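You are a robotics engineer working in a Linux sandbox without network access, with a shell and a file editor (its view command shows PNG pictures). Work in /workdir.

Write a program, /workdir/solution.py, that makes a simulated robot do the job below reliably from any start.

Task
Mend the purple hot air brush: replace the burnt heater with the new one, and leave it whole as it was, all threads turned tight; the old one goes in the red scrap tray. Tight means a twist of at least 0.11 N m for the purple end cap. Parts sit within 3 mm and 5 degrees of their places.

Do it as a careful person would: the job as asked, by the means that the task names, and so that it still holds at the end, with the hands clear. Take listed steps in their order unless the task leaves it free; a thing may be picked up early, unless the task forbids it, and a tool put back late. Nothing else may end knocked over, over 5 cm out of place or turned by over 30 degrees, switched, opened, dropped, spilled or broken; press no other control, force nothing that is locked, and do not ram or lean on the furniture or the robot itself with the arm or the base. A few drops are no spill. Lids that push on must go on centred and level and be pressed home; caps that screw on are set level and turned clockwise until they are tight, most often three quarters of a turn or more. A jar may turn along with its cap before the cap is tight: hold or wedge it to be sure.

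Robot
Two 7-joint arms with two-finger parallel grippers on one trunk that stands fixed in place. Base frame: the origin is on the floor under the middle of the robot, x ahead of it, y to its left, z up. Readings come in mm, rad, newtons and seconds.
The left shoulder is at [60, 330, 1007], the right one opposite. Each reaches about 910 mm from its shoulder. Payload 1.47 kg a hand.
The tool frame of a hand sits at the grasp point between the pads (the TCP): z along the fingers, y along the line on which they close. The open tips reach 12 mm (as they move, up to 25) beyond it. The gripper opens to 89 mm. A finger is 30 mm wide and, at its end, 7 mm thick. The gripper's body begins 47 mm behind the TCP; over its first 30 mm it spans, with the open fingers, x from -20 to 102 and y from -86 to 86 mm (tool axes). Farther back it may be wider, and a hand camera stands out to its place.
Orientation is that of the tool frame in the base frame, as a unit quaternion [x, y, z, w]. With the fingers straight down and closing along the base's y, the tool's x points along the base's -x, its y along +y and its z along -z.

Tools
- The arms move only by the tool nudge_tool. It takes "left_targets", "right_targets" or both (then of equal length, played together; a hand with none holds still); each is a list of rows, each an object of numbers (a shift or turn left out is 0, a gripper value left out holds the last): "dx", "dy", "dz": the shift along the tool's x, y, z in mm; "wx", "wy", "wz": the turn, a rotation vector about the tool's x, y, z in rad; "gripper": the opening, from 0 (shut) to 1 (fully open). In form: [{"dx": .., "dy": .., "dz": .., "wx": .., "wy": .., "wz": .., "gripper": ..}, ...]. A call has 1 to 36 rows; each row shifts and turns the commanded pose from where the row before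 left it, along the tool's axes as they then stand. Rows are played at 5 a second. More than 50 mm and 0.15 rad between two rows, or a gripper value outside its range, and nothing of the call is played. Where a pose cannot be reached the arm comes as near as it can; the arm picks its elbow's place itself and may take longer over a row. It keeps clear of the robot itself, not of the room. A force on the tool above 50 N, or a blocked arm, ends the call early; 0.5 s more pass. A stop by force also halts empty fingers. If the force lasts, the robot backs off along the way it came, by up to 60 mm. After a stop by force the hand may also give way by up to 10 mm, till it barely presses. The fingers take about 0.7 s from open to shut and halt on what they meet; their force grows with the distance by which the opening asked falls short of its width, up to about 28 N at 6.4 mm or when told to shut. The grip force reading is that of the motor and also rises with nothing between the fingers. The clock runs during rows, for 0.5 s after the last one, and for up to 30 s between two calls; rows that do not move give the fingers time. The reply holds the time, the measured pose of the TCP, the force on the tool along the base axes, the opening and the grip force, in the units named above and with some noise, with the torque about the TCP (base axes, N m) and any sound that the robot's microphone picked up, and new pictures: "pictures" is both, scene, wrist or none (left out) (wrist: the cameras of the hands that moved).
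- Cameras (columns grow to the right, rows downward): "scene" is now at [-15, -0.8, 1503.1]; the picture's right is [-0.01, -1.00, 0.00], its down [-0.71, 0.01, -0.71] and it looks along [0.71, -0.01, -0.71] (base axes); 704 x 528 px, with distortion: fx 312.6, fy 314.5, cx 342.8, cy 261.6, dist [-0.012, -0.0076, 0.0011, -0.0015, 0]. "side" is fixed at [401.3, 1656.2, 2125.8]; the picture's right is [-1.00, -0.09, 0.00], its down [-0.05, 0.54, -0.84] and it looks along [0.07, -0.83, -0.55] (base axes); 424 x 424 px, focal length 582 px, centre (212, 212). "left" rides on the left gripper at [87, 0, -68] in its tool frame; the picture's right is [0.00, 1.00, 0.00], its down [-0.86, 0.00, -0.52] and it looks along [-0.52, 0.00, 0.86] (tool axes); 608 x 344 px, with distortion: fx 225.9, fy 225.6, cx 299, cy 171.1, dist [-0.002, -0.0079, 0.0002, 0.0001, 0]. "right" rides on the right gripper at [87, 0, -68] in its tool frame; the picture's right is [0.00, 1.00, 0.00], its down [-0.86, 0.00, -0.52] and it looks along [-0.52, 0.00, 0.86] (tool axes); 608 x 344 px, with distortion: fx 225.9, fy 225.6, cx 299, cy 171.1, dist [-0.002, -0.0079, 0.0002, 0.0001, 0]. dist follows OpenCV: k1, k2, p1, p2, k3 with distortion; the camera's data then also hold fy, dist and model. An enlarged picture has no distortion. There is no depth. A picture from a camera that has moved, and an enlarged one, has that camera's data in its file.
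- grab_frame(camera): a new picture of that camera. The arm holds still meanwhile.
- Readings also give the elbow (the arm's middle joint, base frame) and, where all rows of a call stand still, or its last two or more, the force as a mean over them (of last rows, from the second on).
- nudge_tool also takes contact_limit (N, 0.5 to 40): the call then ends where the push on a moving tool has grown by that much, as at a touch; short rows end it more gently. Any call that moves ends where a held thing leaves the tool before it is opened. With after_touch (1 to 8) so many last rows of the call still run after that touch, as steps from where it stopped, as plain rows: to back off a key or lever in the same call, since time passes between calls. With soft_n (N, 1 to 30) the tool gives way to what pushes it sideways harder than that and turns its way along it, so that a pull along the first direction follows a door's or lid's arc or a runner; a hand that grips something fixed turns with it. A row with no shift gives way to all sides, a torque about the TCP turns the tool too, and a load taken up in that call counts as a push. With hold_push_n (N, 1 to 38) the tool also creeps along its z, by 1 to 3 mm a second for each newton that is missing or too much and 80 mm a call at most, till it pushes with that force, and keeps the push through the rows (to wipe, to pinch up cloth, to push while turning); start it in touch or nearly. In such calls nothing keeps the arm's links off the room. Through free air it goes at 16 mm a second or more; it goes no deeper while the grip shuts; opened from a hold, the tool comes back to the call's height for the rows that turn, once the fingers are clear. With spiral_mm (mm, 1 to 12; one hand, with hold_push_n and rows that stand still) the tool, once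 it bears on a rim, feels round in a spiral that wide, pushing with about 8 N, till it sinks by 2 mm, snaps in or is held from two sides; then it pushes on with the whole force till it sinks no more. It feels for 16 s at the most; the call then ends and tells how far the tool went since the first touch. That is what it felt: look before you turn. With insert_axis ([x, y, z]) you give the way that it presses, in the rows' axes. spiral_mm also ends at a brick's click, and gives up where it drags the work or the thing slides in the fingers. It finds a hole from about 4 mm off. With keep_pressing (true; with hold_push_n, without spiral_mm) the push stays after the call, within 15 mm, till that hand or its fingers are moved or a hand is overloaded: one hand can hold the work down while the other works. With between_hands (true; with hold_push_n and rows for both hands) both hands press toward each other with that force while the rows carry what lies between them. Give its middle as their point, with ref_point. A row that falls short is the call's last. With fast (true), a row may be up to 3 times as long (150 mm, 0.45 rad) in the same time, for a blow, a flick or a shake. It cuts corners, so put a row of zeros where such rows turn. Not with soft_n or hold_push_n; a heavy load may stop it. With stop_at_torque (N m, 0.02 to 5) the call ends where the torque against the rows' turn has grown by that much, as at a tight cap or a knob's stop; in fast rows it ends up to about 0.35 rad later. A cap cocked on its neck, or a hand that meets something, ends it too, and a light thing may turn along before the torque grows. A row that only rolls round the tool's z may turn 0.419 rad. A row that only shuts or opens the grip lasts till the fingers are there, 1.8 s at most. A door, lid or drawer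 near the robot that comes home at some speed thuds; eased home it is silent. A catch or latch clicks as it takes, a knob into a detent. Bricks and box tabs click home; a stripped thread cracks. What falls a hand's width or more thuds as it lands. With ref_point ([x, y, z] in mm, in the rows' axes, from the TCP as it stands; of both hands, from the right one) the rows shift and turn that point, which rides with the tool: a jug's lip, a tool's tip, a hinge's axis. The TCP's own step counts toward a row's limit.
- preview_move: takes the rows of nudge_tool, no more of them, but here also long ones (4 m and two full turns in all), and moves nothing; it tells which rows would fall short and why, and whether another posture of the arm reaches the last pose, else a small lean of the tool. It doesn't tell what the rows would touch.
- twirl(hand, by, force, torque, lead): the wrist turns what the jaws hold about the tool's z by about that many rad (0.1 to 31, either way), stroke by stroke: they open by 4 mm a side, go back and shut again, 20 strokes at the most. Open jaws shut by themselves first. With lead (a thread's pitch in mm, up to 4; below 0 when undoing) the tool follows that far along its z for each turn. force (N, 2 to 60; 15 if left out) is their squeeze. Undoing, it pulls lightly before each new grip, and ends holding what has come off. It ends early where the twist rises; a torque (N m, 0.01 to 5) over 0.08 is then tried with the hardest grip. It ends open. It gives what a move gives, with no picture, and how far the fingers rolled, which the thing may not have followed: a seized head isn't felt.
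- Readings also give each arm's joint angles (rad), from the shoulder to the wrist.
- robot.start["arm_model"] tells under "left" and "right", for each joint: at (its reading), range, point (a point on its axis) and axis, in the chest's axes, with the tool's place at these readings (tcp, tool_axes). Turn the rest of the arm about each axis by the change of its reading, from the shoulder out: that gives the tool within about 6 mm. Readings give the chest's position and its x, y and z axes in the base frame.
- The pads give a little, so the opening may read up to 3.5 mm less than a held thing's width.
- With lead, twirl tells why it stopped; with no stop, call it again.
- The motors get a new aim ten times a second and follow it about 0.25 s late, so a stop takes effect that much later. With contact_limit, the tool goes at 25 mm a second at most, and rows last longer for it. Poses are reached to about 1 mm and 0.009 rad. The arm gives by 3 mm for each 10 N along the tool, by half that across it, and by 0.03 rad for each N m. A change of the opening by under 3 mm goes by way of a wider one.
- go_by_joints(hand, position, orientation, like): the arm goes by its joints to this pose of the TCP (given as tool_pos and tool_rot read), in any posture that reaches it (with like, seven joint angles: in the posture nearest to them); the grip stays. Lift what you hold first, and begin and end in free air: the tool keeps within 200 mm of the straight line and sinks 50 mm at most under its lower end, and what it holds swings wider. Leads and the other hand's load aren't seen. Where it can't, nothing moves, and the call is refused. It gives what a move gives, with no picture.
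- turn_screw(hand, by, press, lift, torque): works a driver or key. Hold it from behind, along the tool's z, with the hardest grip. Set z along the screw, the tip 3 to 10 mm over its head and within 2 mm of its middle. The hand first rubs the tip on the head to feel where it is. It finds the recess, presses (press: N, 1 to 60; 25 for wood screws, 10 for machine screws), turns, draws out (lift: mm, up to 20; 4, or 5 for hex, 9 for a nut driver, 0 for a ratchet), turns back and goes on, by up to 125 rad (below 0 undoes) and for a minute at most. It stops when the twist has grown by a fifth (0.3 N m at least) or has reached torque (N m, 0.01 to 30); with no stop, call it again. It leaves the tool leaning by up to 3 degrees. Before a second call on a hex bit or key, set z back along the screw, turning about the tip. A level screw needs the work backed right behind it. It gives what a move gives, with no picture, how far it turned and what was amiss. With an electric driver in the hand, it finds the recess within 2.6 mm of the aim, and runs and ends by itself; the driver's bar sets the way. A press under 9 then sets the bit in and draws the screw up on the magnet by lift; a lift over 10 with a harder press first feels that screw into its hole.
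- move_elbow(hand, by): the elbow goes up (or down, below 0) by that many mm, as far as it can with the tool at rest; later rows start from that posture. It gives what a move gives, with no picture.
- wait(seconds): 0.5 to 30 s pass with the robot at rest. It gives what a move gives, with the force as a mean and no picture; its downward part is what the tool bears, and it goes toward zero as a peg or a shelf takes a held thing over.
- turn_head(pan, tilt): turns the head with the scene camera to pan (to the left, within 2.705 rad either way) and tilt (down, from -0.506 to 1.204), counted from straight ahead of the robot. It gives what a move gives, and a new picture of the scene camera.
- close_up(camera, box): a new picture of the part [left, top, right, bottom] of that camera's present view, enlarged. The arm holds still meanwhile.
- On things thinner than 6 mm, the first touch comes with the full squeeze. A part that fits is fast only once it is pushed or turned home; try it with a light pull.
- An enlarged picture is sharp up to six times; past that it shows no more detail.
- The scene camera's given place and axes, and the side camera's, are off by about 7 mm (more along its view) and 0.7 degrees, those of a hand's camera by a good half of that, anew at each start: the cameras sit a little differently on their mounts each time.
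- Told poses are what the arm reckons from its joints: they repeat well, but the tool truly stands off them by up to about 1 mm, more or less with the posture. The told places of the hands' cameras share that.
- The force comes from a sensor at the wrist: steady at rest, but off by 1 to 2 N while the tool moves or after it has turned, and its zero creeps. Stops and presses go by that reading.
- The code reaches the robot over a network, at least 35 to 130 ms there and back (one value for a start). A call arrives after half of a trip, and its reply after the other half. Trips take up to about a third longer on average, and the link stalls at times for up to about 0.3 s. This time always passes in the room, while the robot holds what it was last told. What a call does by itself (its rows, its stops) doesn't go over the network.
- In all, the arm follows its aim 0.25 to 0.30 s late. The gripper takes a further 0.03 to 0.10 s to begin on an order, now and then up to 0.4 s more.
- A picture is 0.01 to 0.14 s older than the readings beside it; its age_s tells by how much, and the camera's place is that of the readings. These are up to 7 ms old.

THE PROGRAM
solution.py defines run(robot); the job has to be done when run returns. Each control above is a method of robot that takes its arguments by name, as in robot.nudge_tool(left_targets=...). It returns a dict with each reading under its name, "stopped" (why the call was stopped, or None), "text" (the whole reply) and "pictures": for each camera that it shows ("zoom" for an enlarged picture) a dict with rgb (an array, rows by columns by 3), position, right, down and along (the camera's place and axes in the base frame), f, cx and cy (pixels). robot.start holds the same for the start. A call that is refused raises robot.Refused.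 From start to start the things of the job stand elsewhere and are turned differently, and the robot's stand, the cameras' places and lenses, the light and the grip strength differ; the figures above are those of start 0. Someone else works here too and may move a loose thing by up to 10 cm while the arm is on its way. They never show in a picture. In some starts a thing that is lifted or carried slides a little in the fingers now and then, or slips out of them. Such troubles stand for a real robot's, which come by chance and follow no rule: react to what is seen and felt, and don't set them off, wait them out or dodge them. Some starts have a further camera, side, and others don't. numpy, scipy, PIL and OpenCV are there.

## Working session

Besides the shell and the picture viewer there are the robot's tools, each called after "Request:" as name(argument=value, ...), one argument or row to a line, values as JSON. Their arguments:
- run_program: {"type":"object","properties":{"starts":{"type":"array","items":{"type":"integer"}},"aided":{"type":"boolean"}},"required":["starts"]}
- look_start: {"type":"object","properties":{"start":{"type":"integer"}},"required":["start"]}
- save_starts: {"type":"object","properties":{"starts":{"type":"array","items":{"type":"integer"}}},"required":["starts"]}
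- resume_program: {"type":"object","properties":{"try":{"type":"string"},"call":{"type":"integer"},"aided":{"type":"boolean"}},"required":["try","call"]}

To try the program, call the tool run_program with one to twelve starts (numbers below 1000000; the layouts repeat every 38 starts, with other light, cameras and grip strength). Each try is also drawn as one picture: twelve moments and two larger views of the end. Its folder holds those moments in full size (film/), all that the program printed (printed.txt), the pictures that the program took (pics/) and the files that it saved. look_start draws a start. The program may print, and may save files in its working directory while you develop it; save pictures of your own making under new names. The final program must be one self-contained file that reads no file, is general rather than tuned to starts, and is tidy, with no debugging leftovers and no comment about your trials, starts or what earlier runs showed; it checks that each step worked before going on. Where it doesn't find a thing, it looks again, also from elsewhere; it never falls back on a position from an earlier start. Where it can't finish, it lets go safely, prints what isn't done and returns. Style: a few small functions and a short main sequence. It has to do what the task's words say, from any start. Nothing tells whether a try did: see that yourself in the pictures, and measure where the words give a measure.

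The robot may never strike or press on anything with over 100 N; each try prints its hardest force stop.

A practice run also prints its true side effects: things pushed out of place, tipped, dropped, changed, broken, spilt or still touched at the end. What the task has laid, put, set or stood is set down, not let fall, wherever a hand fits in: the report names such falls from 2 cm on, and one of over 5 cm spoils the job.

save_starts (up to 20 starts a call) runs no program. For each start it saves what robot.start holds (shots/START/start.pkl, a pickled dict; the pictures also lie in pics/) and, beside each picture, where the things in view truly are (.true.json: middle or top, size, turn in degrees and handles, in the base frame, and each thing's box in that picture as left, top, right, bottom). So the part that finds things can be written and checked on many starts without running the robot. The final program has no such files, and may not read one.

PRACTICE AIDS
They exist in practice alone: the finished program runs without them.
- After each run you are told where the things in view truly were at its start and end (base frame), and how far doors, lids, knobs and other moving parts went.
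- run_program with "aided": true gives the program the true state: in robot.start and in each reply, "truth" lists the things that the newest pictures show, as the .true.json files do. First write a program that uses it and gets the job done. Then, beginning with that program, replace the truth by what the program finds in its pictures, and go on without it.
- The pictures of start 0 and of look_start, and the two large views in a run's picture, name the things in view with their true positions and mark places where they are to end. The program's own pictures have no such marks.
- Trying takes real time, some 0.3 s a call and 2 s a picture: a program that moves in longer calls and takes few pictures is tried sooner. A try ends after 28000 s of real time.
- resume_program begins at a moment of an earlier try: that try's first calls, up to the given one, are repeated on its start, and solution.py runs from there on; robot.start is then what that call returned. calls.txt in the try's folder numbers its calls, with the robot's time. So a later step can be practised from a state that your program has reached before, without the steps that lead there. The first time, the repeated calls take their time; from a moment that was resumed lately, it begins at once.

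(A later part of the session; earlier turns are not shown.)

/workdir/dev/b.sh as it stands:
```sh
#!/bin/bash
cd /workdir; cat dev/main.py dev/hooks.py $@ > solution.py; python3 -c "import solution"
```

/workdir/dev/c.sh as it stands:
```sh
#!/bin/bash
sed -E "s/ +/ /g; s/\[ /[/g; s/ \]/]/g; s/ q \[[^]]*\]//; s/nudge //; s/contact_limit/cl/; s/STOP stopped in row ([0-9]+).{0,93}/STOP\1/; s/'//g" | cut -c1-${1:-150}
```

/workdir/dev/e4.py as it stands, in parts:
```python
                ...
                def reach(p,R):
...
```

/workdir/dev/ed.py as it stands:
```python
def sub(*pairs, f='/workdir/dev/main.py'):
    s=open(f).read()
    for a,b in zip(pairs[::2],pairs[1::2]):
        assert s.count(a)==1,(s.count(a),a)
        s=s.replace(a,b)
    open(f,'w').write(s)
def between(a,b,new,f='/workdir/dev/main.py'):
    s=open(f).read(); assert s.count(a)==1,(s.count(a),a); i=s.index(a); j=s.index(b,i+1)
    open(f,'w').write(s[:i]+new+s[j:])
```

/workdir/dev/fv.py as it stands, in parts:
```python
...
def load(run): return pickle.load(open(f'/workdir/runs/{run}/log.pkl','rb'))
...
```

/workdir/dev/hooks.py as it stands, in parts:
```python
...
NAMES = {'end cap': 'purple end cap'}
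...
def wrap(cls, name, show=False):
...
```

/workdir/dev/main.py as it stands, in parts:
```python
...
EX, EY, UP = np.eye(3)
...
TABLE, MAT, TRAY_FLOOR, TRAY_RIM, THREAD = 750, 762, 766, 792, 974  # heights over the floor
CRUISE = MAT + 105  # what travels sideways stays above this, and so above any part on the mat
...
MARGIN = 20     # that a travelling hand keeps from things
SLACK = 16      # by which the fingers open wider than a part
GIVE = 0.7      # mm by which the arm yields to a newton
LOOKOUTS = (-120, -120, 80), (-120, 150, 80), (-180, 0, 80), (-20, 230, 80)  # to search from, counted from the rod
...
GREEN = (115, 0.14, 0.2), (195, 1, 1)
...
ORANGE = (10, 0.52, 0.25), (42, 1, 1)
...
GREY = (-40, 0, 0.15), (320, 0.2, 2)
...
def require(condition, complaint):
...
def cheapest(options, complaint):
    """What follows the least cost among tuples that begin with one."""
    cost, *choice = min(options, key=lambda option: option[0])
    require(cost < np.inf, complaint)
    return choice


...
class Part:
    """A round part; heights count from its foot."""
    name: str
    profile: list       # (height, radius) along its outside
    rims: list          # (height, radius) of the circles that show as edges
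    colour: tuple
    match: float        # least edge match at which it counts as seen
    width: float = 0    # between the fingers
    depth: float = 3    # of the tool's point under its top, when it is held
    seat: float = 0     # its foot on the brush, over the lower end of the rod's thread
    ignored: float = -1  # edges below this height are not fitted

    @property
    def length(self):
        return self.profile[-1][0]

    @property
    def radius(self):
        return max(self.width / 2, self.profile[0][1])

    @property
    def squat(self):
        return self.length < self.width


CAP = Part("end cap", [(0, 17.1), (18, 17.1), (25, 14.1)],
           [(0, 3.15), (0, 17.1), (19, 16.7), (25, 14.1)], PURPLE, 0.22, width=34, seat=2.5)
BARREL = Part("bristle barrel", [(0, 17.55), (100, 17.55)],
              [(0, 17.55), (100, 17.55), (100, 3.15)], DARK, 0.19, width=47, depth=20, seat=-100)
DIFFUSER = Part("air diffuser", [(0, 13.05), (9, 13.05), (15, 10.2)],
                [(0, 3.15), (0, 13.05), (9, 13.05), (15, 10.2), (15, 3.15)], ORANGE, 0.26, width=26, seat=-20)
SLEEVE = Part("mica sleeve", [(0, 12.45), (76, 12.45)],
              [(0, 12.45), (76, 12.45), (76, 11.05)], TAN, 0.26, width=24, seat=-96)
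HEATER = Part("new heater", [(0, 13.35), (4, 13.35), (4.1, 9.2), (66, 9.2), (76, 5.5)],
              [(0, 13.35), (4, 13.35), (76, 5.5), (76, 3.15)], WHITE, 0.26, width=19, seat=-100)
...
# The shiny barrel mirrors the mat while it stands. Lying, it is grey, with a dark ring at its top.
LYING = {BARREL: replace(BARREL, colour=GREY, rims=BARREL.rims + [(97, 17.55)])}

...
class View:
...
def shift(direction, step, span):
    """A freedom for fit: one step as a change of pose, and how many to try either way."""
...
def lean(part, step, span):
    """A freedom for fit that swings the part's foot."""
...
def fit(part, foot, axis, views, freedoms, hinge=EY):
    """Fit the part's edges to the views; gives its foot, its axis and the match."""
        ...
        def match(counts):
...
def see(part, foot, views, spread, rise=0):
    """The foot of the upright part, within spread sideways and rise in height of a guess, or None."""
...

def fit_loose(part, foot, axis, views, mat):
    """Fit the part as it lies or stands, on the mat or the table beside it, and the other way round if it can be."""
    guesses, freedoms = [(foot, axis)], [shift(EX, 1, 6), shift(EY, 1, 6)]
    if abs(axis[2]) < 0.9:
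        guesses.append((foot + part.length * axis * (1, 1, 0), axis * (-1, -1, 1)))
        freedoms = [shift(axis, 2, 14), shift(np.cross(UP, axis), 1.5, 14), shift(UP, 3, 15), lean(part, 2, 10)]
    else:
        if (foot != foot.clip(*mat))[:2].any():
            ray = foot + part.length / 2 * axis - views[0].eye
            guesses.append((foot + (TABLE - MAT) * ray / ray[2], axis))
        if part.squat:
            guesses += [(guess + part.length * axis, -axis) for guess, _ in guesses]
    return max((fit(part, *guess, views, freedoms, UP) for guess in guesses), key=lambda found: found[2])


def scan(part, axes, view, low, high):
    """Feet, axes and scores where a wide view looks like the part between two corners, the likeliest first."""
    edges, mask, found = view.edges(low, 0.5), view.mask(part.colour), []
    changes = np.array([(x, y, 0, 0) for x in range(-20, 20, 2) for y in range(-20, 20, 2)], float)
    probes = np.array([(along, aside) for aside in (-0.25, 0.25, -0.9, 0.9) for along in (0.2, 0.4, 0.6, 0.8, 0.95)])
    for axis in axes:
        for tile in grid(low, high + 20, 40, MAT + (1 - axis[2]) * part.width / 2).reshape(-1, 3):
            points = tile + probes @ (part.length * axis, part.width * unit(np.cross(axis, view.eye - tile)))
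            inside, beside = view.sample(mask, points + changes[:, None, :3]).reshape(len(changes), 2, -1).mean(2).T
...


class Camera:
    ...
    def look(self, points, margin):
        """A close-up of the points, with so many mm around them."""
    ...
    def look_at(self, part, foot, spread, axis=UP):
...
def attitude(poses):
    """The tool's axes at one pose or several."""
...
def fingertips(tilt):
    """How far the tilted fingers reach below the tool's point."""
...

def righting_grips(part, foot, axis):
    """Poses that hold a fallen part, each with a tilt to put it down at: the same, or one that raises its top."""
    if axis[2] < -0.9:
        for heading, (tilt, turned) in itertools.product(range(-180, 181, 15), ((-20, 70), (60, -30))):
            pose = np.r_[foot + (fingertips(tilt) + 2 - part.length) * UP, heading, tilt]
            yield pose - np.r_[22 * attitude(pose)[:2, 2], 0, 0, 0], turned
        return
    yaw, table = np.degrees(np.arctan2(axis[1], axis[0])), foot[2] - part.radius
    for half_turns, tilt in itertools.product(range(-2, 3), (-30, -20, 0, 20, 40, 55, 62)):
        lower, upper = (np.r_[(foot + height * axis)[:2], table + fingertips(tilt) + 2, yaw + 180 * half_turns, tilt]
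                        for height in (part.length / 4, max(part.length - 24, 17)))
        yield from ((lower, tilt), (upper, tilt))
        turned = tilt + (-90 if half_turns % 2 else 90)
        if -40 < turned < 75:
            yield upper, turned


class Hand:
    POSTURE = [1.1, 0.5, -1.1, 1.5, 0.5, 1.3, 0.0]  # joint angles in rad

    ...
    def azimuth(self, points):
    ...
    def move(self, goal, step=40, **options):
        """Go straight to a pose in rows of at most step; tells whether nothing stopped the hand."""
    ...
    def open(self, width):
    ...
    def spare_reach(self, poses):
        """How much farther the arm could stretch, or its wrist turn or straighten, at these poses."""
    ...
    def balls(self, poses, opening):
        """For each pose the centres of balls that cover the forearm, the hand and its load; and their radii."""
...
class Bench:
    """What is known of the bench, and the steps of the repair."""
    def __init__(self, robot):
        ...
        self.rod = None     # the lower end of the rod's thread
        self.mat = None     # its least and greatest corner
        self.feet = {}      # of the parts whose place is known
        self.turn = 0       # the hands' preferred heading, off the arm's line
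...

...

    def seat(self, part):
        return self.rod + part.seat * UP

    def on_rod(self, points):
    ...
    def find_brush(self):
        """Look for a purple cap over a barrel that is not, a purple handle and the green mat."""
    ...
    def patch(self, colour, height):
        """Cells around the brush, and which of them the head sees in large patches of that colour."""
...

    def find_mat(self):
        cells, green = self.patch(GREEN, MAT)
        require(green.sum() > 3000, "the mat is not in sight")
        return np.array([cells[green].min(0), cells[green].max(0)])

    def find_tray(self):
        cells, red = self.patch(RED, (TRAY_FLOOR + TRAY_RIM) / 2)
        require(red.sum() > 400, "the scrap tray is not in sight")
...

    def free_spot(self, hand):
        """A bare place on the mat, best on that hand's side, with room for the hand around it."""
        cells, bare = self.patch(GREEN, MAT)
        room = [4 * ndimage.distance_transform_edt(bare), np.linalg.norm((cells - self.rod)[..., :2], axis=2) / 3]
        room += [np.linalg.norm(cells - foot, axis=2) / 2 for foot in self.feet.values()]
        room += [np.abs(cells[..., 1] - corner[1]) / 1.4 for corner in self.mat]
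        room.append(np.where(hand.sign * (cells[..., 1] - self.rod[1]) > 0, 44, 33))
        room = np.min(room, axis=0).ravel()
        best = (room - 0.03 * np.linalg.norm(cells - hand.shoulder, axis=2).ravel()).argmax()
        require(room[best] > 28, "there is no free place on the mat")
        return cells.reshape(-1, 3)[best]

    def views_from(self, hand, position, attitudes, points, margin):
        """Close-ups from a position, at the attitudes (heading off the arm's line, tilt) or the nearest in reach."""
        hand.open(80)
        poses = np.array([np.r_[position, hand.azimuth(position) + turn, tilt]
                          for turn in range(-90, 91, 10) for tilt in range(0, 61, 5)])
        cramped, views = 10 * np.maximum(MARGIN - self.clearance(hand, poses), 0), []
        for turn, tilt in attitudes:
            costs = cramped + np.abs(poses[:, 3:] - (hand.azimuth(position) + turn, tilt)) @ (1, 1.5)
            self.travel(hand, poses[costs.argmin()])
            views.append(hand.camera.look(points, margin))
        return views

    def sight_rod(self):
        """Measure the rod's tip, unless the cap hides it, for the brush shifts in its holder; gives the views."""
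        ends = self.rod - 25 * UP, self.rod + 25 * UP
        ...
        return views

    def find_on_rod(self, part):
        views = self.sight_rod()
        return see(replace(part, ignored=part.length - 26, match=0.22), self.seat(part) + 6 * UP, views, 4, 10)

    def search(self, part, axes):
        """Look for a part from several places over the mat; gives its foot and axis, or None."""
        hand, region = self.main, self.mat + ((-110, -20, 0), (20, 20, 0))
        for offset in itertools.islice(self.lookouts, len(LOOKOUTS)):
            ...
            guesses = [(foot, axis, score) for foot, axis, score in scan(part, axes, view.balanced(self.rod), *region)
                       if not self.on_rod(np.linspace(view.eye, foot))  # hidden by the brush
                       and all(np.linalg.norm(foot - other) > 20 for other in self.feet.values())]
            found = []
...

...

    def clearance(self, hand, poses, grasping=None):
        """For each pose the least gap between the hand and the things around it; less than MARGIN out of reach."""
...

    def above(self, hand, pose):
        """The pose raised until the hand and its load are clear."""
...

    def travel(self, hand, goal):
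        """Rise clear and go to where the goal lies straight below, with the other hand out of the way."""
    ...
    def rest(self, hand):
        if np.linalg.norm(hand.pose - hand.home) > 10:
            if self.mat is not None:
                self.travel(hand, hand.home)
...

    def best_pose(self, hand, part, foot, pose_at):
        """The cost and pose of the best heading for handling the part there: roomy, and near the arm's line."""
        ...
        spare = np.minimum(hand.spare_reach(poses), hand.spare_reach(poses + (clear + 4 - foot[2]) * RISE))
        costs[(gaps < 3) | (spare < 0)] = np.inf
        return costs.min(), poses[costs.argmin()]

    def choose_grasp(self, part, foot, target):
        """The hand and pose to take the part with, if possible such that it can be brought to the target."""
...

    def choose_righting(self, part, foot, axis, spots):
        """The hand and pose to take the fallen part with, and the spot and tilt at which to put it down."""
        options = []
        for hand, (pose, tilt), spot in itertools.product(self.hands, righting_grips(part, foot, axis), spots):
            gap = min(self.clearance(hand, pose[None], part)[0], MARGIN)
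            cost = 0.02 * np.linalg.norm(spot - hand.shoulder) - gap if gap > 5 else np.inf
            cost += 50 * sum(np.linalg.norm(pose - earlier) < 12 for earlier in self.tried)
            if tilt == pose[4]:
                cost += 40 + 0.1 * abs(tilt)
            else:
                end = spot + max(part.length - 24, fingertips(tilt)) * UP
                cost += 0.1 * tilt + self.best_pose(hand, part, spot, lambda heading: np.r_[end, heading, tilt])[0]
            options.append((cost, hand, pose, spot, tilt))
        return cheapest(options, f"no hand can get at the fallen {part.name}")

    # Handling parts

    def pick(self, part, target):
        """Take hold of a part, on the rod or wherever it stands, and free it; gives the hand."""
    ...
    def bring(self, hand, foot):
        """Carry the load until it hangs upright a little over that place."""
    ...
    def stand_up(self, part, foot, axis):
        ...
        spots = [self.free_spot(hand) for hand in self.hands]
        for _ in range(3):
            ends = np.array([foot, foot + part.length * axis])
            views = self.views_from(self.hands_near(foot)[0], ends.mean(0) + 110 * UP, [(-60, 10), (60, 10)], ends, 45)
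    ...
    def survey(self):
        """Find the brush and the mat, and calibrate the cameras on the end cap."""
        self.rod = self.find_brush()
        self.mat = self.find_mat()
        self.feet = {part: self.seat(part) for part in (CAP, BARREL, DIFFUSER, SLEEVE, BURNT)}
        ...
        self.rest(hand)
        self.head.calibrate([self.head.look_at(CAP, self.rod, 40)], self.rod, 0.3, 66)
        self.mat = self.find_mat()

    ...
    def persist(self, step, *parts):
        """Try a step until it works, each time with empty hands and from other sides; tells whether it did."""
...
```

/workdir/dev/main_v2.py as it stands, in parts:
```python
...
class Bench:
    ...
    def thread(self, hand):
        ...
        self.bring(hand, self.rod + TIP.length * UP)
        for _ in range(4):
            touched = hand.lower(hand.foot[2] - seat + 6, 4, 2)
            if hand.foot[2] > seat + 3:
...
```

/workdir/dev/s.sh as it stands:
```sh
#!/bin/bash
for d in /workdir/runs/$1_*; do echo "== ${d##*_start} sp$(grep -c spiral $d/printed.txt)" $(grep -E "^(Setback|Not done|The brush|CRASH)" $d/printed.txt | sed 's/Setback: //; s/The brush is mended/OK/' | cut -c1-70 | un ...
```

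```bash
cd /workdir; cat > dev/t23.py <<'EOF'
import re,glob,collections,numpy as np
D=collections.defaultdict(list)
for f in glob.glob('/workdir/runs/02[4-9]_*/printed.txt')+glob.glob('/workdir/runs/03*_*/printed.txt'):
    for l in open(f):
        m=re.match(r' f\d+ (.*) ([lrs])\[([^\]]*)\] k(\d) \[([^\]]*)\] d \[([^\]]*)\] lean \S+ s (\S+)(?: err \[([^\]]*)\] tilt (\d+))?',l)
        if not m or not m[8]: continue
        e=np.array(m[8].split(),float); p=np.array(m[5].split(),float)
        if np.abs(e).max()>3.5 or m[9]!='0' or m[4]=='4': continue
        where='rod' if m[4]=='3' and ',' in m[3] else 'mat' if p[2]<767 else None
        if where: D[m[1],where].append((float(m[7]),p[2]))
for k,v in sorted(D.items()):
    v=np.array(v); print(k,len(v),np.sort(v[:,0])[:5],np.percentile(v[:,0],[10,50]).round(2),v[:,1].min(),v[:,1].max())
EOF
python3 dev/t23.py
```

```text
('air diffuser', 'mat') 213 [0.32 0.46 0.46 0.46 0.47] [0.49 0.53] 762.0 762.0
('air diffuser', 'rod') 21 [0.37 0.37 0.37 0.39 0.4 ] [0.37 0.42] 958.7 960.9
('bristle barrel', 'mat') 160 [0.3  0.31 0.31 0.31 0.32] [0.34 0.38] 762.0 762.0
('bristle barrel', 'rod') 28 [0.48 0.49 0.49 0.49 0.49] [0.49 0.52] 877.8 881.3
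('burnt heater', 'mat') 54 [0.54 0.57 0.58 0.6  0.6 ] [0.61 0.66] 766.0 766.0
('end cap', 'mat') 199 [0.33 0.33 0.34 0.34 0.35] [0.37 0.41] 762.0 762.0
('end cap', 'rod') 24 [0.4  0.41 0.42 0.43 0.43] [0.42 0.45] 981.2 983.9
('mica sleeve', 'mat') 157 [0.42 0.42 0.47 0.48 0.49] [0.51 0.65] 762.0 762.0
('mica sleeve', 'rod') 22 [0.46 0.47 0.48 0.49 0.49] [0.48 0.55] 881.9 885.3
('new heater', 'mat') 322 [0.44 0.48 0.49 0.49 0.51] [0.57 0.64] 750.0 762.0
('new heater', 'rod') 27 [0.29 0.29 0.32 0.32 0.34] [0.32 0.37] 878.3 880.2
```

```bash
cd /workdir/dev; cat > e12.py <<'EOF'
from ed import *
sub("(15, 3.15)], ORANGE, 0.26,", "(15, 3.15)], ORANGE, 0.29,",
'''LYING = {BARREL: replace(BARREL, colour=GREY, rims=BARREL.rims + [(97, 17.55)])}''',
'''LYING = {BARREL: replace(BARREL, colour=GREY, rims=BARREL.rims + [(97, 17.55)]),
         DIFFUSER: replace(DIFFUSER, match=0.23)}''')
between("def fit_loose(", "def scan(", '''def fit_loose(part, foot, axis, views, mat):
    """Fit the part as it lies or stands, on the mat or the table beside it, and the other way round if it can be."""
    middles, axes = [foot + part.length / 2 * axis], [axis, -axis] if part.squat else [axis]
    freedoms = [shift(EX, 1, 6), shift(EY, 1, 6)]
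    if abs(axis[2]) < 0.9:
        axes = [axis, axis * (-1, -1, 1)]
        freedoms = [shift(axis, 2, 14), shift(np.cross(UP, axis), 1.5, 14), lean(part, 2, 10)]
    if len(views) > 1:
        freedoms.append(shift(UP, 3, 15))
    elif middles[0][0] < mat[0, 0]:
        ray = middles[0] - views[0].eye
        middles.append(middles[0] + (TABLE - MAT) * ray / ray[2])
    fits = (fit(part, middle - part.length / 2 * axis, axis, views, freedoms, UP) for middle in middles for axis in axes)
    return max(fits, key=lambda found: found[2])


''')
between("def righting_grips(", "class Hand:", '''def righting_grips(part, foot, axis):
    """Poses that hold a fallen part, each with a tilt to put it down at: the same, or one that raises its top."""
    inverted = axis[2] < -0.9
    yaw, table = np.degrees(np.arctan2(axis[1], axis[0])), foot[2] - (part.length if inverted else part.radius)
    for turn, tilt in itertools.product(range(-360, 361, 20 if inverted else 180), (-30, -20, 0, 20, 40, 55, 62)):
        pose = np.r_[foot[:2], table + fingertips(tilt) + 2, yaw + turn, tilt]
        lower, upper = (pose + np.r_[height * axis[:2] - 14 * attitude(pose)[:2, 2], 0, 0, 0]
                        for height in (part.length / 4, max(part.length - 32, part.length / 2)))
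        yield from ((lower, tilt), (upper, tilt))
        if not 0 <= tilt <= 40 and (inverted or (turn % 360 == 0) == (tilt < 0)):
            yield upper, tilt - 90 * np.sign(tilt)


''')
between("    def find_mat(", "    def find_tray(", '''    def find_mat(self):
        """The cells where the mat is bare, and how far around each."""
        cells, green = self.patch(GREEN, MAT)
        require(green.sum() > 3000, "the mat is not in sight")
        return cells[green], 4 * ndimage.distance_transform_edt(green)[green]

''')
between("    def free_spot(", "    def sight_rod(", '''    def free_spot(self, hand):
        """A bare place on the mat, best on that hand's side, with room for the hand around it."""
        cells, bare = self.bare if hand.load else self.find_mat()
        room = [bare, np.linalg.norm((cells - self.rod)[:, :2], axis=1) / 3]
        room += [np.linalg.norm(cells - foot, axis=1) / 2 for foot in self.feet.values()]
        room += [np.abs(cells[:, 1] - corner[1]) / 1.4 for corner in self.mat]
        room.append(np.where(hand.sign * (cells[:, 1] - self.rod[1]) > 0, 44, 33))
        room = np.min(room, axis=0)
        best = (room - 0.03 * np.linalg.norm(cells - hand.shoulder, axis=1)).argmax()
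        require(room[best] > 28, "there is no free place on the mat")
        return cells[best]

    def views_from(self, hand, position, attitudes, points, margin):
        """Close-ups from a position, at the attitudes (heading off the arm's line, tilt) or the nearest that serve."""
        hand.open(80)
        poses = np.array([np.r_[position, hand.azimuth(position) + turn, tilt]
                          for turn in range(-90, 91, 10) for tilt in range(0, 61, 5)])
        hidden = self.gaps(position + np.linspace(attitude(poses) @ EYE, -110 * UP, 20)).min(0) < 10
        awkward, views = 1000 * hidden + 10 * np.maximum(MARGIN - self.clearance(hand, poses), 0), []
        for turn, tilt in attitudes:
            costs = awkward + np.abs(poses[:, 3:] - (hand.azimuth(position) + turn, tilt)) @ (1, 1.5)
            self.travel(hand, poses[costs.argmin()])
            views.append(hand.camera.look(points, margin))
        return views

''')
between("    def find_on_rod(", "    def search(", '''    def find_on_rod(self, part):
        views = self.sight_rod()
        foot = see(replace(part, ignored=part.length - 26, match=0.22), self.seat(part) + 6 * UP, views, 4, 10)
        return foot if foot is not None and foot[2] > self.seat(part)[2] - 4 else None

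''')
between("    def clearance(", "    def above(", '''    def gaps(self, points, grasping=None):
        """How far the points are from the things around, other than a part that is being grasped."""
        x, y, z = np.moveaxis(points, -1, 0)
        posts = [(self.rod + 8 * UP, 3), (self.rod - 100 * UP, 22), (self.rod - 170 * UP, 30)]  # rod, handle, holder
        posts += [(foot + part.length * UP, part.width / 2) for part, foot in self.feet.items() if part is not grasping]
        aside, over = np.stack([(np.hypot(x - top[0], y - top[1]) - radius, z - top[2]) for top, radius in posts], 1)
        gaps = np.where((aside > 0) & (over > 0), np.hypot(aside, over), np.maximum(aside, over))
        low, high = self.mat + [[-35], [35]]  # a wall stands behind the mat, the leaflet to its right
        return np.min([*gaps, high[0] - x, np.max([y - low[1], low[0] - x, z - MAT - 270], axis=0)], axis=0)

    def clearance(self, hand, poses, grasping=None):
        """For each pose the least gap between the hand and the things around it; less than MARGIN out of reach."""
        centres, radii = hand.balls(poses, grasping.width + SLACK if grasping else hand.width)
        gaps = self.gaps(centres, grasping)
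        if not grasping:
            gaps = np.minimum(gaps, centres[..., 2] - CRUISE + MARGIN)
        return np.minimum((gaps - radii).min(1), MARGIN + 2 * hand.spare_reach(poses))

    def finger_room(self, part, pose):
        """How far the mat is free of pegs and the like around the fingers that reach for the part."""
        cells, bare = self.bare
        tips = pose[:3] + [(0, side * (part.width + SLACK) / 2, 12) for side in (-1, 1)] @ attitude(pose).T
        return min(bare[np.linalg.norm(cells - tip, axis=1).argmin()] for tip in tips)

''')
between("    def choose_righting(", "    # Handling parts", '''    def choose_righting(self, part, foot, axis, spots):
        """The hand and pose to take the fallen part with, and the spot and tilt at which to put it down."""
        options = []
        for hand, (pose, tilt), spot in itertools.product(self.hands, righting_grips(part, foot, axis), spots):
            gap = min(self.clearance(hand, pose[None], part)[0], MARGIN)
            if gap < 5:
                continue
            cost = 0.02 * np.linalg.norm(spot - hand.shoulder) - gap - 3 * min(self.finger_room(part, pose), 16)
            cost += 50 * sum(np.linalg.norm(pose - earlier) < 12 for earlier in self.tried)
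            if tilt == pose[4]:
                cost += 40 + 0.1 * abs(tilt)
            else:
                end = spot + max(part.length - 24, fingertips(tilt)) * UP
                cost += 0.1 * tilt + self.best_pose(hand, part, spot, lambda heading: np.r_[end, heading, tilt])[0]
            options.append((cost, hand, pose, spot, tilt))
        return cheapest(options, f"no hand can get at the fallen {part.name}")

''')
sub("min(options, key=lambda option: option[0])", "min(options, key=lambda option: option[0], default=[np.inf])",
"        self.mat = None     # its least and greatest corner\n", "        self.bare = None    # the mat as it was found\n",
'''    def seat(self, part):
''', '''    @property
    def mat(self):
        """Its least and greatest corner."""
        return np.array([self.bare[0].min(0), self.bare[0].max(0)])

    def seat(self, part):
''',
"            if self.mat is not None:", "            if self.bare is not None:",
'''        self.rod = self.find_brush()
        self.mat = self.find_mat()''', '''        self.rod = self.find_brush()
        self.bare = self.find_mat()''',
'''0.3, 66)
        self.mat = self.find_mat()''', '''0.3, 66)
        self.bare = self.find_mat()''',
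"GIVE = 0.7 ", "EYE = 87, 0, -68  # of a hand's camera, in the tool's frame\nGIVE = 0.7 ",
'''        costs[(gaps < 3) | (spare < 0)] = np.inf
''', '''        costs[(gaps < 3) | (spare < 0)] = np.inf
        if hand.load:  # a part that is laid down is easiest to stand up with its top toward the robot
            costs += 8 * attitude(poses)[:, 0] @ hand.hold[1]
''',
"        for _ in range(3):\n            ends", "        for _ in range(4):\n            ends",
'''                       if not self.on_rod(np.linspace(view.eye, foot))  # hidden by the brush
''', '''                       if foot[1] < region[1, 1] and not self.on_rod(np.linspace(view.eye, foot))
''',
"self.mat + ((-110, -20, 0), (20, 20, 0))", "self.mat + ((-110, -20, 0), (20, 10, 0))")
EOF
python3 e12.py; awk 'length>120' main.py; python3 - <<'EOF'
import numpy as np,time
a=np.random.rand(7000,3); t=time.time()
for _ in range(1000): np.array([a.min(0),a.max(0)])
print(time.time()-t)
EOF
```

```text
    fits = (fit(part, middle - part.length / 2 * axis, axis, views, freedoms, UP) for middle in middles for axis in axes)
0.5165548324584961
```

```bash
cd /workdir/dev; cat > e13.py <<'EOF'
from ed import *
sub('''    @property
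    def mat(self):
        """Its least and greatest corner."""
        return np.array([self.bare[0].min(0), self.bare[0].max(0)])

''', '',
"        self.bare = None    # the mat as it was found\n", "        self.mat = None     # its least and greatest corner\n        self.bare = None    # where it was bare at first\n",
"if self.bare is not None:", "if self.mat is not None:",
'''self.find_brush()
        self.bare = self.find_mat()''', '''self.find_brush()
        self.map_mat()''',
'''66)
        self.bare = self.find_mat()''', '''66)
        self.map_mat()''',
"    def find_tray(", '''    def map_mat(self):
        cells, _ = self.bare = self.find_mat()
        self.mat = np.array([cells.min(0), cells.max(0)])

    def find_tray(''',
'''    fits = (fit(part, middle - part.length / 2 * axis, axis, views, freedoms, UP) for middle in middles for axis in axes)
    return max(fits, key=lambda found: found[2])''',
'''    return max((fit(part, middle - part.length / 2 * axis, axis, views, freedoms, UP)
                for middle, axis in itertools.product(middles, axes)), key=lambda found: found[2])''')
EOF
python3 e13.py; cd ..; python3 - <<'EOF'
import glob,json
for d in sorted(glob.glob('shots/*'),key=lambda s:int(s.split('/')[1])):
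    for f in glob.glob(d+'/pics/*.true.json'):
        j=json.load(open(f)); j=j if isinstance(j,list) else j.get('things',j)
        h=[t for t in j if t['name']=='new heater']
        if h: print(d.split('/')[1],h[0]['centre'],h[0].get('tilt'),end=' | '); break
EOF
ls -d runs/*_start{10,48,86,124,162,200,238,276} 2>/dev/null; grep -m12 -E "^ f.*new heater|choose_r" runs/032_start314/printed.txt | dev/c.sh
```

```text
0 [644.0, 48.0, 800.0] 0 | 1 [557.0, 11.0, 800.0] 0 | 2 [570.0, 8.0, 800.0] 0 | 3 [604.0, -32.0, 800.0] 0 | 4 [588.0, -36.0, 800.0] 0 | 5 [619.0, 209.0, 800.0] 0 | 6 [595.0, -29.0, 800.0] 0 | 7 [495.0, 146.0, 800.0] 0 | 8 [620.0, 9.0, 800.0] 0 | 9 [579.0, -75.0, 800.0] 0 | 10 [363.0, -8.0, 759.0] 96 | 11 [667.0, 258.0, 800.0] 0 | 12 [546.0, -1.0, 800.0] 0 | 13 [717.0, 37.0, 800.0] 0 | 14 [515.0, -35.0, 800.0] 0 | 15 [597.0, 107.0, 800.0] 0 | 16 [544.0, 157.0, 800.0] 0 | 17 [676.0, 143.0, 800.0] 0 | 18 [589.0, 22.0, 800.0] 0 | 19 [680.0, 79.0, 800.0] 0 | runs/019_start48
runs/022_start48
runs/022_start86
runs/026_start200
runs/027_start238
runs/030_start276
runs/031_start200
 f11 new heater l[16] k2 [346.3 -12.3 762.] d [-1.2 -0.2 0.] lean 0.0 s 0.22 err [-16.7 -4.3 41.] tilt 96 yaw -73.0
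 f12 new heater l[16] k2 [345. -11.8 750.] d [0.1 -0.2 0.] lean 0.0 s 0.20 err [-18. -3.8 29.] tilt 96 yaw -73.0
 f13 new heater l[17] k2 [346.3 -12.5 762.] d [0.7 -0.3 0.] lean 0.0 s 0.21 err [-16.7 -4.5 41.] tilt 96 yaw -73.0
 f14 new heater l[17] k2 [345. -11.9 750.] d [2.2 -0.2 0.] lean 0.0 s 0.19 err [-18. -3.9 29.] tilt 96 yaw -73.0
 f15 new heater l[18] k2 [384.7 -7.1 762.] d [-2.8 3.1 0.] lean 0.0 s 0.14 err [21.7 0.9 41.] tilt 96 yaw -73.0
 f16 new heater l[18] k2 [384.1 -6.2 750.] d [-2.1 3.4 0.] lean 0.0 s 0.15 err [21.1 1.8 29.] tilt 96 yaw -73.0
 f17 new heater l[22] k2 [381.3 62.9 762.] d [3.7 -0.9 0.] lean 0.0 s 0.17 err [18.3 70.9 41.] tilt 96 yaw -73.0
 f18 new heater l[22] k2 [375.8 53.4 750.] d [3.3 -1.9 0.] lean 0.0 s 0.15 err [12.8 61.4 29.] tilt 96 yaw -73.0
 f20 new heater l[23, 24] k3 [519.7 89.4 867.5] d [0.1 -0.4 -12.5] lean 0.0 s 0.18 err [156.7 97.4 146.5] tilt 96 yaw -73.0
 f21 new heater l[26] k4 [321.4 -10.4 760.2] d [-2.1 -2.2 -11.8] lean 2.5 s 0.47 err [-3.7 -0.8 -0.9] tilt 96 yaw -73.0
 f22 new heater l[26] k4 [399.3 -7.9 758.6] d [-0.1 0.3 -13.4] lean 1.0 s 0.54 err [-1.6 -0.6 -2.5] tilt 96 yaw -73.0
 f23 new heater l[27] k4 [399.3 -7.8 758.7] d [-0.3 -1.7 -13.3] lean 2.9 s 0.53 err [-1.7 -0.5 -2.3] tilt 96 yaw -73.0
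```

```bash
cd /workdir/dev; cat > x8.py <<'EOF'

wrap(Bench, 'choose_righting', lambda s, o: (o[0].side, *o[1:]))
def _run(robot):
    b = Bench(robot); b.persist(b.survey); tray = b.find_tray()
    rng = np.random.default_rng(int(robot.start['left_tool_pos'][0] * 10))
    b.persist(b.locate, HEATER)
    for p in (CAP, BARREL, DIFFUSER, SLEEVE):
        b.persist(b.take_off, p)
    def show(tag):
        t = b.head.look_at(CAP, b.rod - 200 * UP, 400).picture['truth'].get(NAMES.get(part.name, part.name))
        print('Setback:', tag, t and (np.round(t['centre'] - b.rod * (1, 1, 0)).astype(int).tolist(), t['tilt']))
    def drop():
        for _ in range(10000):
            spot = rng.uniform(b.mat[0] + (60, 90, 0), b.mat[1] - (70, 110, 0))
            if 80 < np.linalg.norm((spot - b.rod)[:2]) < 220 and np.linalg.norm(spot - tray) > 110 and all(np.linalg.norm((spot - f)[:2]) > 60 for p, f in b.feet.items() if p is not part): break
        hand = b.pick(part, spot)
        if part.squat:
            b.travel(hand, np.r_[spot + 110 * UP, hand.azimuth(spot) + rng.uniform(-50, 50), rng.uniform(55, 75)])
        else:
            b.bring(hand, spot + 25 * UP)
            pose = hand.pose; pose[4] += 36 * rng.choice([-1, 1]); pose[3] += rng.uniform(-20, 20)
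            hand.move(pose)
        hand.open(part.width + SLACK)
    parts = [CAP, DIFFUSER, BARREL, SLEEVE, HEATER]
    for n in rng.permutation(5):
        part = parts[n]
        b.tried = []
        if not b.persist(drop): continue
        b.persist(b.clear_hands); show('X ' + part.name)
        ok = b.persist(b.locate, part)
        b.persist(b.clear_hands); show('->')
EOF
./b.sh dev/x8.py; cat > s2.sh <<'EOF'
#!/bin/bash
/workdir/dev/s.sh $1 | sed 's/air diffuser/D/g; s/end cap/C/g; s/bristle barrel/B/g; s/mica sleeve/S/g; s/new heater/H/g; s/the //g; s/does not lie where it seemed to/ghost/g; s/, / /g; s/[][()]//g; s/\.|/|/g; s/|X/\n   X/g'
EOF
chmod +x s2.sh
```

```text
(no output)
```

Request:
run_program(
  starts=[342,343,344,345,346,347,352,354,355,356,357,358],
  aided=true,
)

```text
start 342: the program ran to its end; ended at 1643 s after 948 calls; force stops 0; side effects: none; picture: runs/033_start342/film.png
truly, at the start (base frame, mm): bristle barrel middle [570.0, 90.0, 924.0], turned -90.0 degrees; new heater middle [644.0, 48.0, 800.0], turned 112.0 degrees; purple end cap middle [570.0, 90.0, 987.0], turned -90.0 degrees; scrap top [675.0, -130.0, 766.0], turned -90.0 degrees
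truly, at the end (base frame, mm): mica sleeve middle [604.0, 250.0, 800.0], turned -30.0 degrees; air diffuser middle [599.0, -38.0, 775.0], turned -3.0 degrees; bristle barrel middle [526.0, 318.0, 812.0], turned 3.0 degrees; new heater middle [632.0, 142.0, 800.0], turned 111.0 degrees; purple end cap middle [583.0, 140.0, 774.0], turned -50.0 degrees; burnt heater middle [570.0, 90.0, 918.0], turned -90.0 degrees; scrap top [675.0, -130.0, 766.0], turned -90.0 degrees

start 343: the program ran to its end; ended at 665 s after 393 calls; force stops 0; side effects: hb sleeve is still touched; picture: runs/033_start343/film.png
truly, at the start (base frame, mm): bristle barrel middle [620.0, 140.0, 924.0], turned -90.0 degrees; new heater middle [557.0, 11.0, 800.0], turned 168.0 degrees; purple end cap middle [620.0, 140.0, 987.0], turned -90.0 degrees; scrap top [725.0, -80.0, 766.0], turned -90.0 degrees; purple brush handle middle [619.0, 140.0, 872.0], turned -90.0 degrees
truly, at the end (base frame, mm): mica sleeve middle [730.0, 366.0, 978.0], turned -131.0 degrees; air diffuser middle [758.0, 138.0, 769.0], turned -161.0 degrees; bristle barrel middle [662.0, 308.0, 812.0], turned -89.0 degrees; new heater middle [558.0, 14.0, 800.0], turned 168.0 degrees; purple end cap middle [578.0, 336.0, 774.0], turned 46.0 degrees; burnt heater middle [621.0, 143.0, 917.0], turned -90.0 degrees; scrap top [726.0, -77.0, 766.0], turned -90.0 degrees; purple brush handle middle [620.0, 143.0, 877.0], turned -90.0 degrees; brush repair board middle [671.0, 143.0, 777.0], turned -90.0 degrees; wooden linen sorter middle [675.0, 635.0, 766.0], turned -90.0 degrees; brush leaflet middle [665.0, -446.0, 883.0], turned -71.0 degrees

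start 344: the program ran to its end; ended at 2414 s after 1430 calls; force stops 0; side effects: hb tip on the floor; picture: runs/033_start344/film.png
truly, at the start (base frame, mm): bristle barrel middle [620.0, 90.0, 924.0], turned -90.0 degrees; new heater middle [570.0, 8.0, 800.0], turned -144.0 degrees; purple end cap middle [620.0, 90.0, 987.0], turned -90.0 degrees; scrap top [671.0, -98.0, 766.0], turned -7.0 degrees; purple brush handle middle [619.0, 90.0, 872.0], turned -90.0 degrees
truly, at the end (base frame, mm): mica sleeve middle [580.0, 321.0, 800.0], turned -3.0 degrees; air diffuser middle [788.0, -17.0, 775.0], turned -65.0 degrees; bristle barrel middle [823.0, 390.0, 783.0], turned -115.0 degrees; new heater middle [708.0, 71.0, 800.0], turned -162.0 degrees; purple end cap middle [284.0, 6.0, 12.0], turned -10.0 degrees; burnt heater middle [620.0, 90.0, 918.0], turned -90.0 degrees; scrap top [671.0, -98.0, 766.0], turned -7.0 degrees; brush leaflet middle [655.0, -496.0, 883.0], turned -85.0 degrees

start 345: the program ran to its end; ended at 2241 s after 1295 calls; force stops 0; side effects: none; picture: runs/033_start345/film.png
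truly, at the start (base frame, mm): bristle barrel middle [620.0, 40.0, 924.0], turned -90.0 degrees; new heater middle [604.0, -32.0, 800.0], turned -106.0 degrees; purple end cap middle [620.0, 40.0, 987.0], turned -90.0 degrees; scrap top [725.0, -180.0, 766.0], turned -90.0 degrees
truly, at the end (base frame, mm): mica sleeve middle [718.0, -75.0, 800.0], turned 159.0 degrees; air diffuser middle [585.0, -145.0, 775.0], turned 21.0 degrees; bristle barrel middle [869.0, 87.0, 775.0], turned 175.0 degrees; new heater middle [681.0, 151.0, 800.0], turned -162.0 degrees; purple end cap middle [681.0, 28.0, 774.0], turned -161.0 degrees; burnt heater middle [620.0, 40.0, 918.0], turned -90.0 degrees; scrap top [725.0, -180.0, 766.0], turned -90.0 degrees

start 346: the program ran to its end; ended at 1768 s after 1022 calls; force stops 0; side effects: none; picture: runs/033_start346/film.png
truly, at the start (base frame, mm): bristle barrel middle [620.0, 140.0, 924.0], turned -90.0 degrees; new heater middle [588.0, -36.0, 800.0], turned -5.0 degrees; purple end cap middle [620.0, 140.0, 987.0], turned -90.0 degrees; scrap top [725.0, -80.0, 766.0], turned -90.0 degrees
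truly, at the end (base frame, mm): mica sleeve middle [706.0, 24.0, 800.0], turned 128.0 degrees; air diffuser middle [666.0, 280.0, 775.0], turned -49.0 degrees; bristle barrel middle [663.0, 368.0, 812.0], turned -77.0 degrees; new heater middle [651.0, 228.0, 773.0], turned 72.0 degrees; purple end cap middle [580.0, 329.0, 774.0], turned -169.0 degrees; burnt heater middle [620.0, 140.0, 919.0], turned -90.0 degrees; scrap top [725.0, -80.0, 766.0], turned -90.0 degrees; brush leaflet middle [661.0, -460.0, 883.0], turned -80.0 degrees

start 347: the program ran to its end; ended at 2255 s after 1249 calls; force stops 0; side effects: hb tip on the floor; picture: runs/033_start347/film.png
truly, at the start (base frame, mm): bristle barrel middle [570.0, 140.0, 924.0], turned -90.0 degrees; new heater middle [619.0, 209.0, 800.0], turned -84.0 degrees; purple end cap middle [570.0, 140.0, 987.0], turned -90.0 degrees; scrap top [602.0, -42.0, 766.0], turned -155.0 degrees; purple brush handle middle [569.0, 140.0, 872.0], turned -90.0 degrees
truly, at the end (base frame, mm): mica sleeve middle [668.0, 122.0, 775.0], turned -146.0 degrees; air diffuser middle [582.0, 192.0, 769.0], turned 111.0 degrees; bristle barrel middle [530.0, 331.0, 812.0], turned -50.0 degrees; new heater middle [675.0, 72.0, 773.0], turned 96.0 degrees; purple end cap middle [667.0, 454.0, 17.0], turned -35.0 degrees; burnt heater middle [570.0, 140.0, 918.0], turned -90.0 degrees; scrap top [602.0, -42.0, 766.0], turned -155.0 degrees; brush leaflet middle [618.0, -410.0, 883.0], turned -75.0 degrees

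start 352: the program ran to its end; ended at 2130 s after 1325 calls; force stops 0; side effects: none; picture: runs/033_start352/film.png
truly, at the start (base frame, mm): bristle barrel middle [520.0, 90.0, 924.0], turned -90.0 degrees; new heater middle [363.0, -8.0, 759.0], turned -73.0 degrees; purple end cap middle [520.0, 90.0, 987.0], turned -90.0 degrees; scrap top [625.0, -130.0, 766.0], turned -90.0 degrees
truly, at the end (base frame, mm): mica sleeve middle [484.0, -132.0, 800.0], turned -15.0 degrees; air diffuser middle [475.0, -58.0, 775.0], turned 116.0 degrees; bristle barrel middle [624.0, 318.0, 812.0], turned -88.0 degrees; new heater middle [607.0, 9.0, 773.0], turned 117.0 degrees; purple end cap middle [485.0, 286.0, 779.0], turned -45.0 degrees; burnt heater middle [520.0, 90.0, 919.0], turned -90.0 degrees; scrap top [625.0, -130.0, 766.0], turned -90.0 degrees; brush leaflet middle [618.0, -470.0, 883.0], turned -103.0 degrees

start 354: the program ran to its end; ended at 2176 s after 1157 calls; force stops 0; side effects: none; picture: runs/033_start354/film.png
truly, at the start (base frame, mm): bristle barrel middle [620.0, 190.0, 924.0], turned -90.0 degrees; new heater middle [546.0, -1.0, 800.0], turned 136.0 degrees; purple end cap middle [620.0, 190.0, 987.0], turned -90.0 degrees; scrap top [665.0, 10.0, 766.0], turned -140.0 degrees
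truly, at the end (base frame, mm): mica sleeve middle [683.0, 124.0, 775.0], turned -98.0 degrees; air diffuser middle [736.0, 149.0, 769.0], turned 173.0 degrees; bristle barrel middle [746.0, 199.0, 786.0], turned -104.0 degrees; new heater middle [662.0, 237.0, 773.0], turned 129.0 degrees; purple end cap middle [579.0, 368.0, 774.0], turned 80.0 degrees; burnt heater middle [619.0, 192.0, 917.0], turned -48.0 degrees; scrap top [665.0, 11.0, 766.0], turned -140.0 degrees

start 355: the program ran to its end; ended at 1680 s after 1038 calls; force stops 0; side effects: hb sleeve on the floor; picture: runs/033_start355/film.png
truly, at the start (base frame, mm): bristle barrel middle [670.0, 90.0, 924.0], turned -90.0 degrees; new heater middle [717.0, 37.0, 800.0], turned -121.0 degrees; purple end cap middle [670.0, 90.0, 987.0], turned -90.0 degrees; scrap top [687.0, -125.0, 766.0], turned 131.0 degrees
truly, at the end (base frame, mm): mica sleeve middle [357.0, 336.0, 13.0], turned -113.0 degrees; air diffuser middle [804.0, 214.0, 774.0], turned 46.0 degrees; bristle barrel middle [645.0, 284.0, 786.0], turned 113.0 degrees; new heater middle [717.0, 37.0, 800.0], turned -121.0 degrees; purple end cap middle [635.0, 325.0, 774.0], turned 51.0 degrees; burnt heater middle [670.0, 90.0, 917.0], turned -90.0 degrees; scrap top [687.0, -125.0, 766.0], turned 131.0 degrees

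start 356: the program ran to its end; ended at 2268 s after 1260 calls; force stops 0; side effects: none; picture: runs/033_start356/film.png
truly, at the start (base frame, mm): bristle barrel middle [520.0, 40.0, 924.0], turned -90.0 degrees; new heater middle [515.0, -35.0, 800.0], turned -158.0 degrees; purple end cap middle [520.0, 40.0, 987.0], turned -90.0 degrees; scrap top [625.0, -180.0, 766.0], turned -90.0 degrees; purple brush handle middle [519.0, 40.0, 872.0], turned -90.0 degrees
truly, at the end (base frame, mm): mica sleeve middle [476.0, -192.0, 800.0], turned -20.0 degrees; air diffuser middle [632.0, 115.0, 769.0], turned -95.0 degrees; bristle barrel middle [617.0, 139.0, 794.0], turned -76.0 degrees; new heater middle [507.0, 80.0, 773.0], turned -147.0 degrees; purple end cap middle [514.0, 138.0, 774.0], turned 115.0 degrees; burnt heater middle [520.0, 40.0, 918.0], turned -90.0 degrees; scrap top [625.0, -180.0, 766.0], turned -90.0 degrees; purple brush handle middle [519.0, 40.0, 877.0], turned -90.0 degrees; brush repair board middle [570.0, 40.0, 777.0], turned -90.0 degrees; red scrap tray middle [625.0, -180.0, 777.0], turned -90.0 degrees; brush leaflet middle [578.0, -563.0, 883.0], turned -83.0 degrees

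start 357: the program ran to its end; ended at 1147 s after 626 calls; force stops 0; side effects: none; picture: runs/033_start357/film.png
truly, at the start (base frame, mm): bristle barrel middle [670.0, 140.0, 924.0], turned -90.0 degrees; new heater middle [597.0, 107.0, 800.0], turned 95.0 degrees; purple end cap middle [670.0, 140.0, 987.0], turned -90.0 degrees; scrap top [726.0, -54.0, 766.0], turned 159.0 degrees; purple brush handle middle [669.0, 140.0, 872.0], turned -90.0 degrees
truly, at the end (base frame, mm): mica sleeve middle [624.0, -33.0, 800.0], turned 46.0 degrees; air diffuser middle [661.0, 228.0, 769.0], turned 7.0 degrees; bristle barrel middle [708.0, 373.0, 812.0], turned 34.0 degrees; new heater middle [759.0, 77.0, 800.0], turned 127.0 degrees; purple end cap middle [628.0, 334.0, 774.0], turned -38.0 degrees; burnt heater middle [667.0, 144.0, 918.0], turned -90.0 degrees; scrap top [723.0, -51.0, 766.0], turned 158.0 degrees

start 358: the program ran to its end; ended at 2260 s after 1282 calls; force stops 0; side effects: none; picture: runs/033_start358/film.png
truly, at the start (base frame, mm): bristle barrel middle [520.0, 90.0, 924.0], turned -90.0 degrees; new heater middle [544.0, 157.0, 800.0], turned 63.0 degrees; purple end cap middle [520.0, 90.0, 987.0], turned -90.0 degrees; scrap top [601.0, -35.0, 766.0], turned 151.0 degrees; purple brush handle middle [519.0, 90.0, 872.0], turned -90.0 degrees
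truly, at the end (base frame, mm): mica sleeve middle [475.0, -142.0, 800.0], turned 72.0 degrees; air diffuser middle [551.0, 263.0, 769.0], turned 165.0 degrees; bristle barrel middle [652.0, 397.0, 785.0], turned -96.0 degrees; new heater middle [588.0, 201.0, 773.0], turned 78.0 degrees; purple end cap middle [633.0, 104.0, 779.0], turned 85.0 degrees; burnt heater middle [520.0, 90.0, 918.0], turned -90.0 degrees; scrap top [601.0, -35.0, 766.0], turned 151.0 degrees; brush leaflet middle [576.0, -510.0, 883.0], turned -97.0 degrees
```

```bash
cd /workdir/dev; ./s2.sh 033
```

```text
== 342 sp0 X C 13 50 774 0|-> 13 50 774 0
   X H 62 52 800 0|-> 62 52 800 0
   X B 84 220 787 90|-> -44 228 812 0
   X S 0 163 775 90|S cannot be stood up|-> 34 160 800 0|there is no room for hand
   X D 29 -128 775 90|8 D ghost|-> 29 -128 775 90|
== 343 sp0 X D 136 -5 769 0|-> 136 -5 769 0
   X S 56 -116 775 90|left hand was stopped on its way|15 row 1 steps farther than a row can; nothing moved|-> 109 227 978 0|24 row 1 steps farther than a row can; nothing moved|
== 344 sp0 X C -335 -84 12 180|8 C is nowhere in sight|-> -336 -84 12 180
   X D 168 -107 775 90|8 D ghost|-> 168 -107 775 90
   X H 89 -19 800 0|-> 89 -19 800 0
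   X S 90 68 775 90|-> -40 231 800 0
   X B 203 300 783 104|4 B ghost|fingers missed B|3 B ghost|-> 203 300 783 104|
== 345 sp0 X D 155 -61 769 180|8 D ghost|-> -32 -183 775 90
   X H 63 113 800 0|-> 63 113 800 0
   X S 2 -146 775 90|S ghost|-> 100 -113 800 180
   X C 62 -9 774 180|8 no hand can get at fallen C|-> 62 -9 774 180
   X B 250 48 775 90|8 B ghost|-> 251 48 775 90|
== 346 sp0 X B 136 64 787 90|-> 45 228 812 0|D is not where it should be|3 left hand was stopped on its way
   X D 29 79 769 180|8 D ghost|-> 47 140 775 90
   X S 48 -54 775 90|-> 87 -116 800 0
   X C -70 56 779 90|-> -39 189 774 0
   X H 32 88 773 93|-> 32 88 773 93|
== 347 sp0 X S 102 -16 775 90|3 no hand can get at fallen S|S ghost|3 no hand can get at fallen S|S ghost|-> 102 -16 775 90
   X H 106 -67 773 93|-> 106 -68 773 93|C slipped out of fingers|left hand was stopped on its way
   X C 98 315 17 90|8 C is nowhere in sight|-> 98 315 17 90|2 there is no clear way for hand
   X D 12 53 769 0|-> 12 53 769 0
   X B 185 286 786 90|B ghost|-> -39 192 812 0|
== 352 sp0 X C -33 198 779 90|C ghost|3 no hand can get at fallen C|C ghost|3 no hand can get at fallen C|-> -33 198 779 90
   X B 37 162 787 90|-> 103 228 812 0
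   X S 17 -81 775 90|-> -37 -222 800 0
   X H 86 -81 773 93|-> 87 -81 773 93|there is no room for hand|3 D did not come to stand|2 right hand was stopped on its way
   X D 79 134 769 180|8 D ghost|-> -46 -148 775 90|
== 354 sp0 X B 121 14 787 90|no hand can get at fallen B|B ghost|3 no hand can get at fallen B|B ghost|2 no hand can get at fallen B|-> 121 14 787 90
   X S 63 -66 775 90|3 no hand can get at fallen S|S ghost|4 no hand can get at fallen S|-> 63 -70 775 90
   X H 43 43 773 93|-> 43 44 773 93
   X D 116 -44 769 0|-> 116 -44 769 0
   X C 35 137 779 90|-> -40 175 774 0|
== 355 sp0 3 B did not come to stand|B slipped out of fingers|left hand was stopped on its way|3 no hand can get at fallen B
   X S -23 104 775 90|2 left hand was stopped on its way|14 S cannot be brought to its place in this grip|-> -24 105 878 90|25 S cannot be brought to its place in this grip|S slipped out of fingers
   X D 133 124 774 124|3 D ghost|D is nowhere in sight|2 D ghost|2 D is nowhere in sight|-> 133 124 774 124|
== 356 sp0 X C -5 98 774 180|8 left hand was stopped on its way|-> -5 98 774 180
   X B 78 84 795 75|8 B ghost|-> 78 84 795 75
   X S -2 176 775 90|-> -43 -232 800 0|D is not where it should be|7 D ghost|8 there is no clear way for hand
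   X H -12 40 773 93|16 there is no clear way for hand|-> -12 40 773 93|
== 357 sp0 X C 59 89 779 90|C ghost|-> -41 191 774 0
   X D -8 85 769 0|-> -8 85 769 0
   X H 88 -63 800 0|-> 88 -63 800 0
   X S 74 87 775 90|-> -42 -180 800 0
   X B 57 35 787 90|B ghost|-> 41 227 812 0|
== 358 sp0 X H 69 109 773 93|-> 69 109 773 93
   X S -19 60 774 90|-> -46 -232 800 0
   X B 82 146 797 72|B ghost|fingers missed B|6 B ghost|-> 82 146 797 72
   X D 87 72 769 180|3 left hand was stopped on its way|fingers missed D|-> 30 173 769 0
   X C 112 14 779 90|3 C ghost|no hand can get at fallen C|2 C ghost|no hand can get at fallen C|C ghost|-> 112 14 779 90|
```

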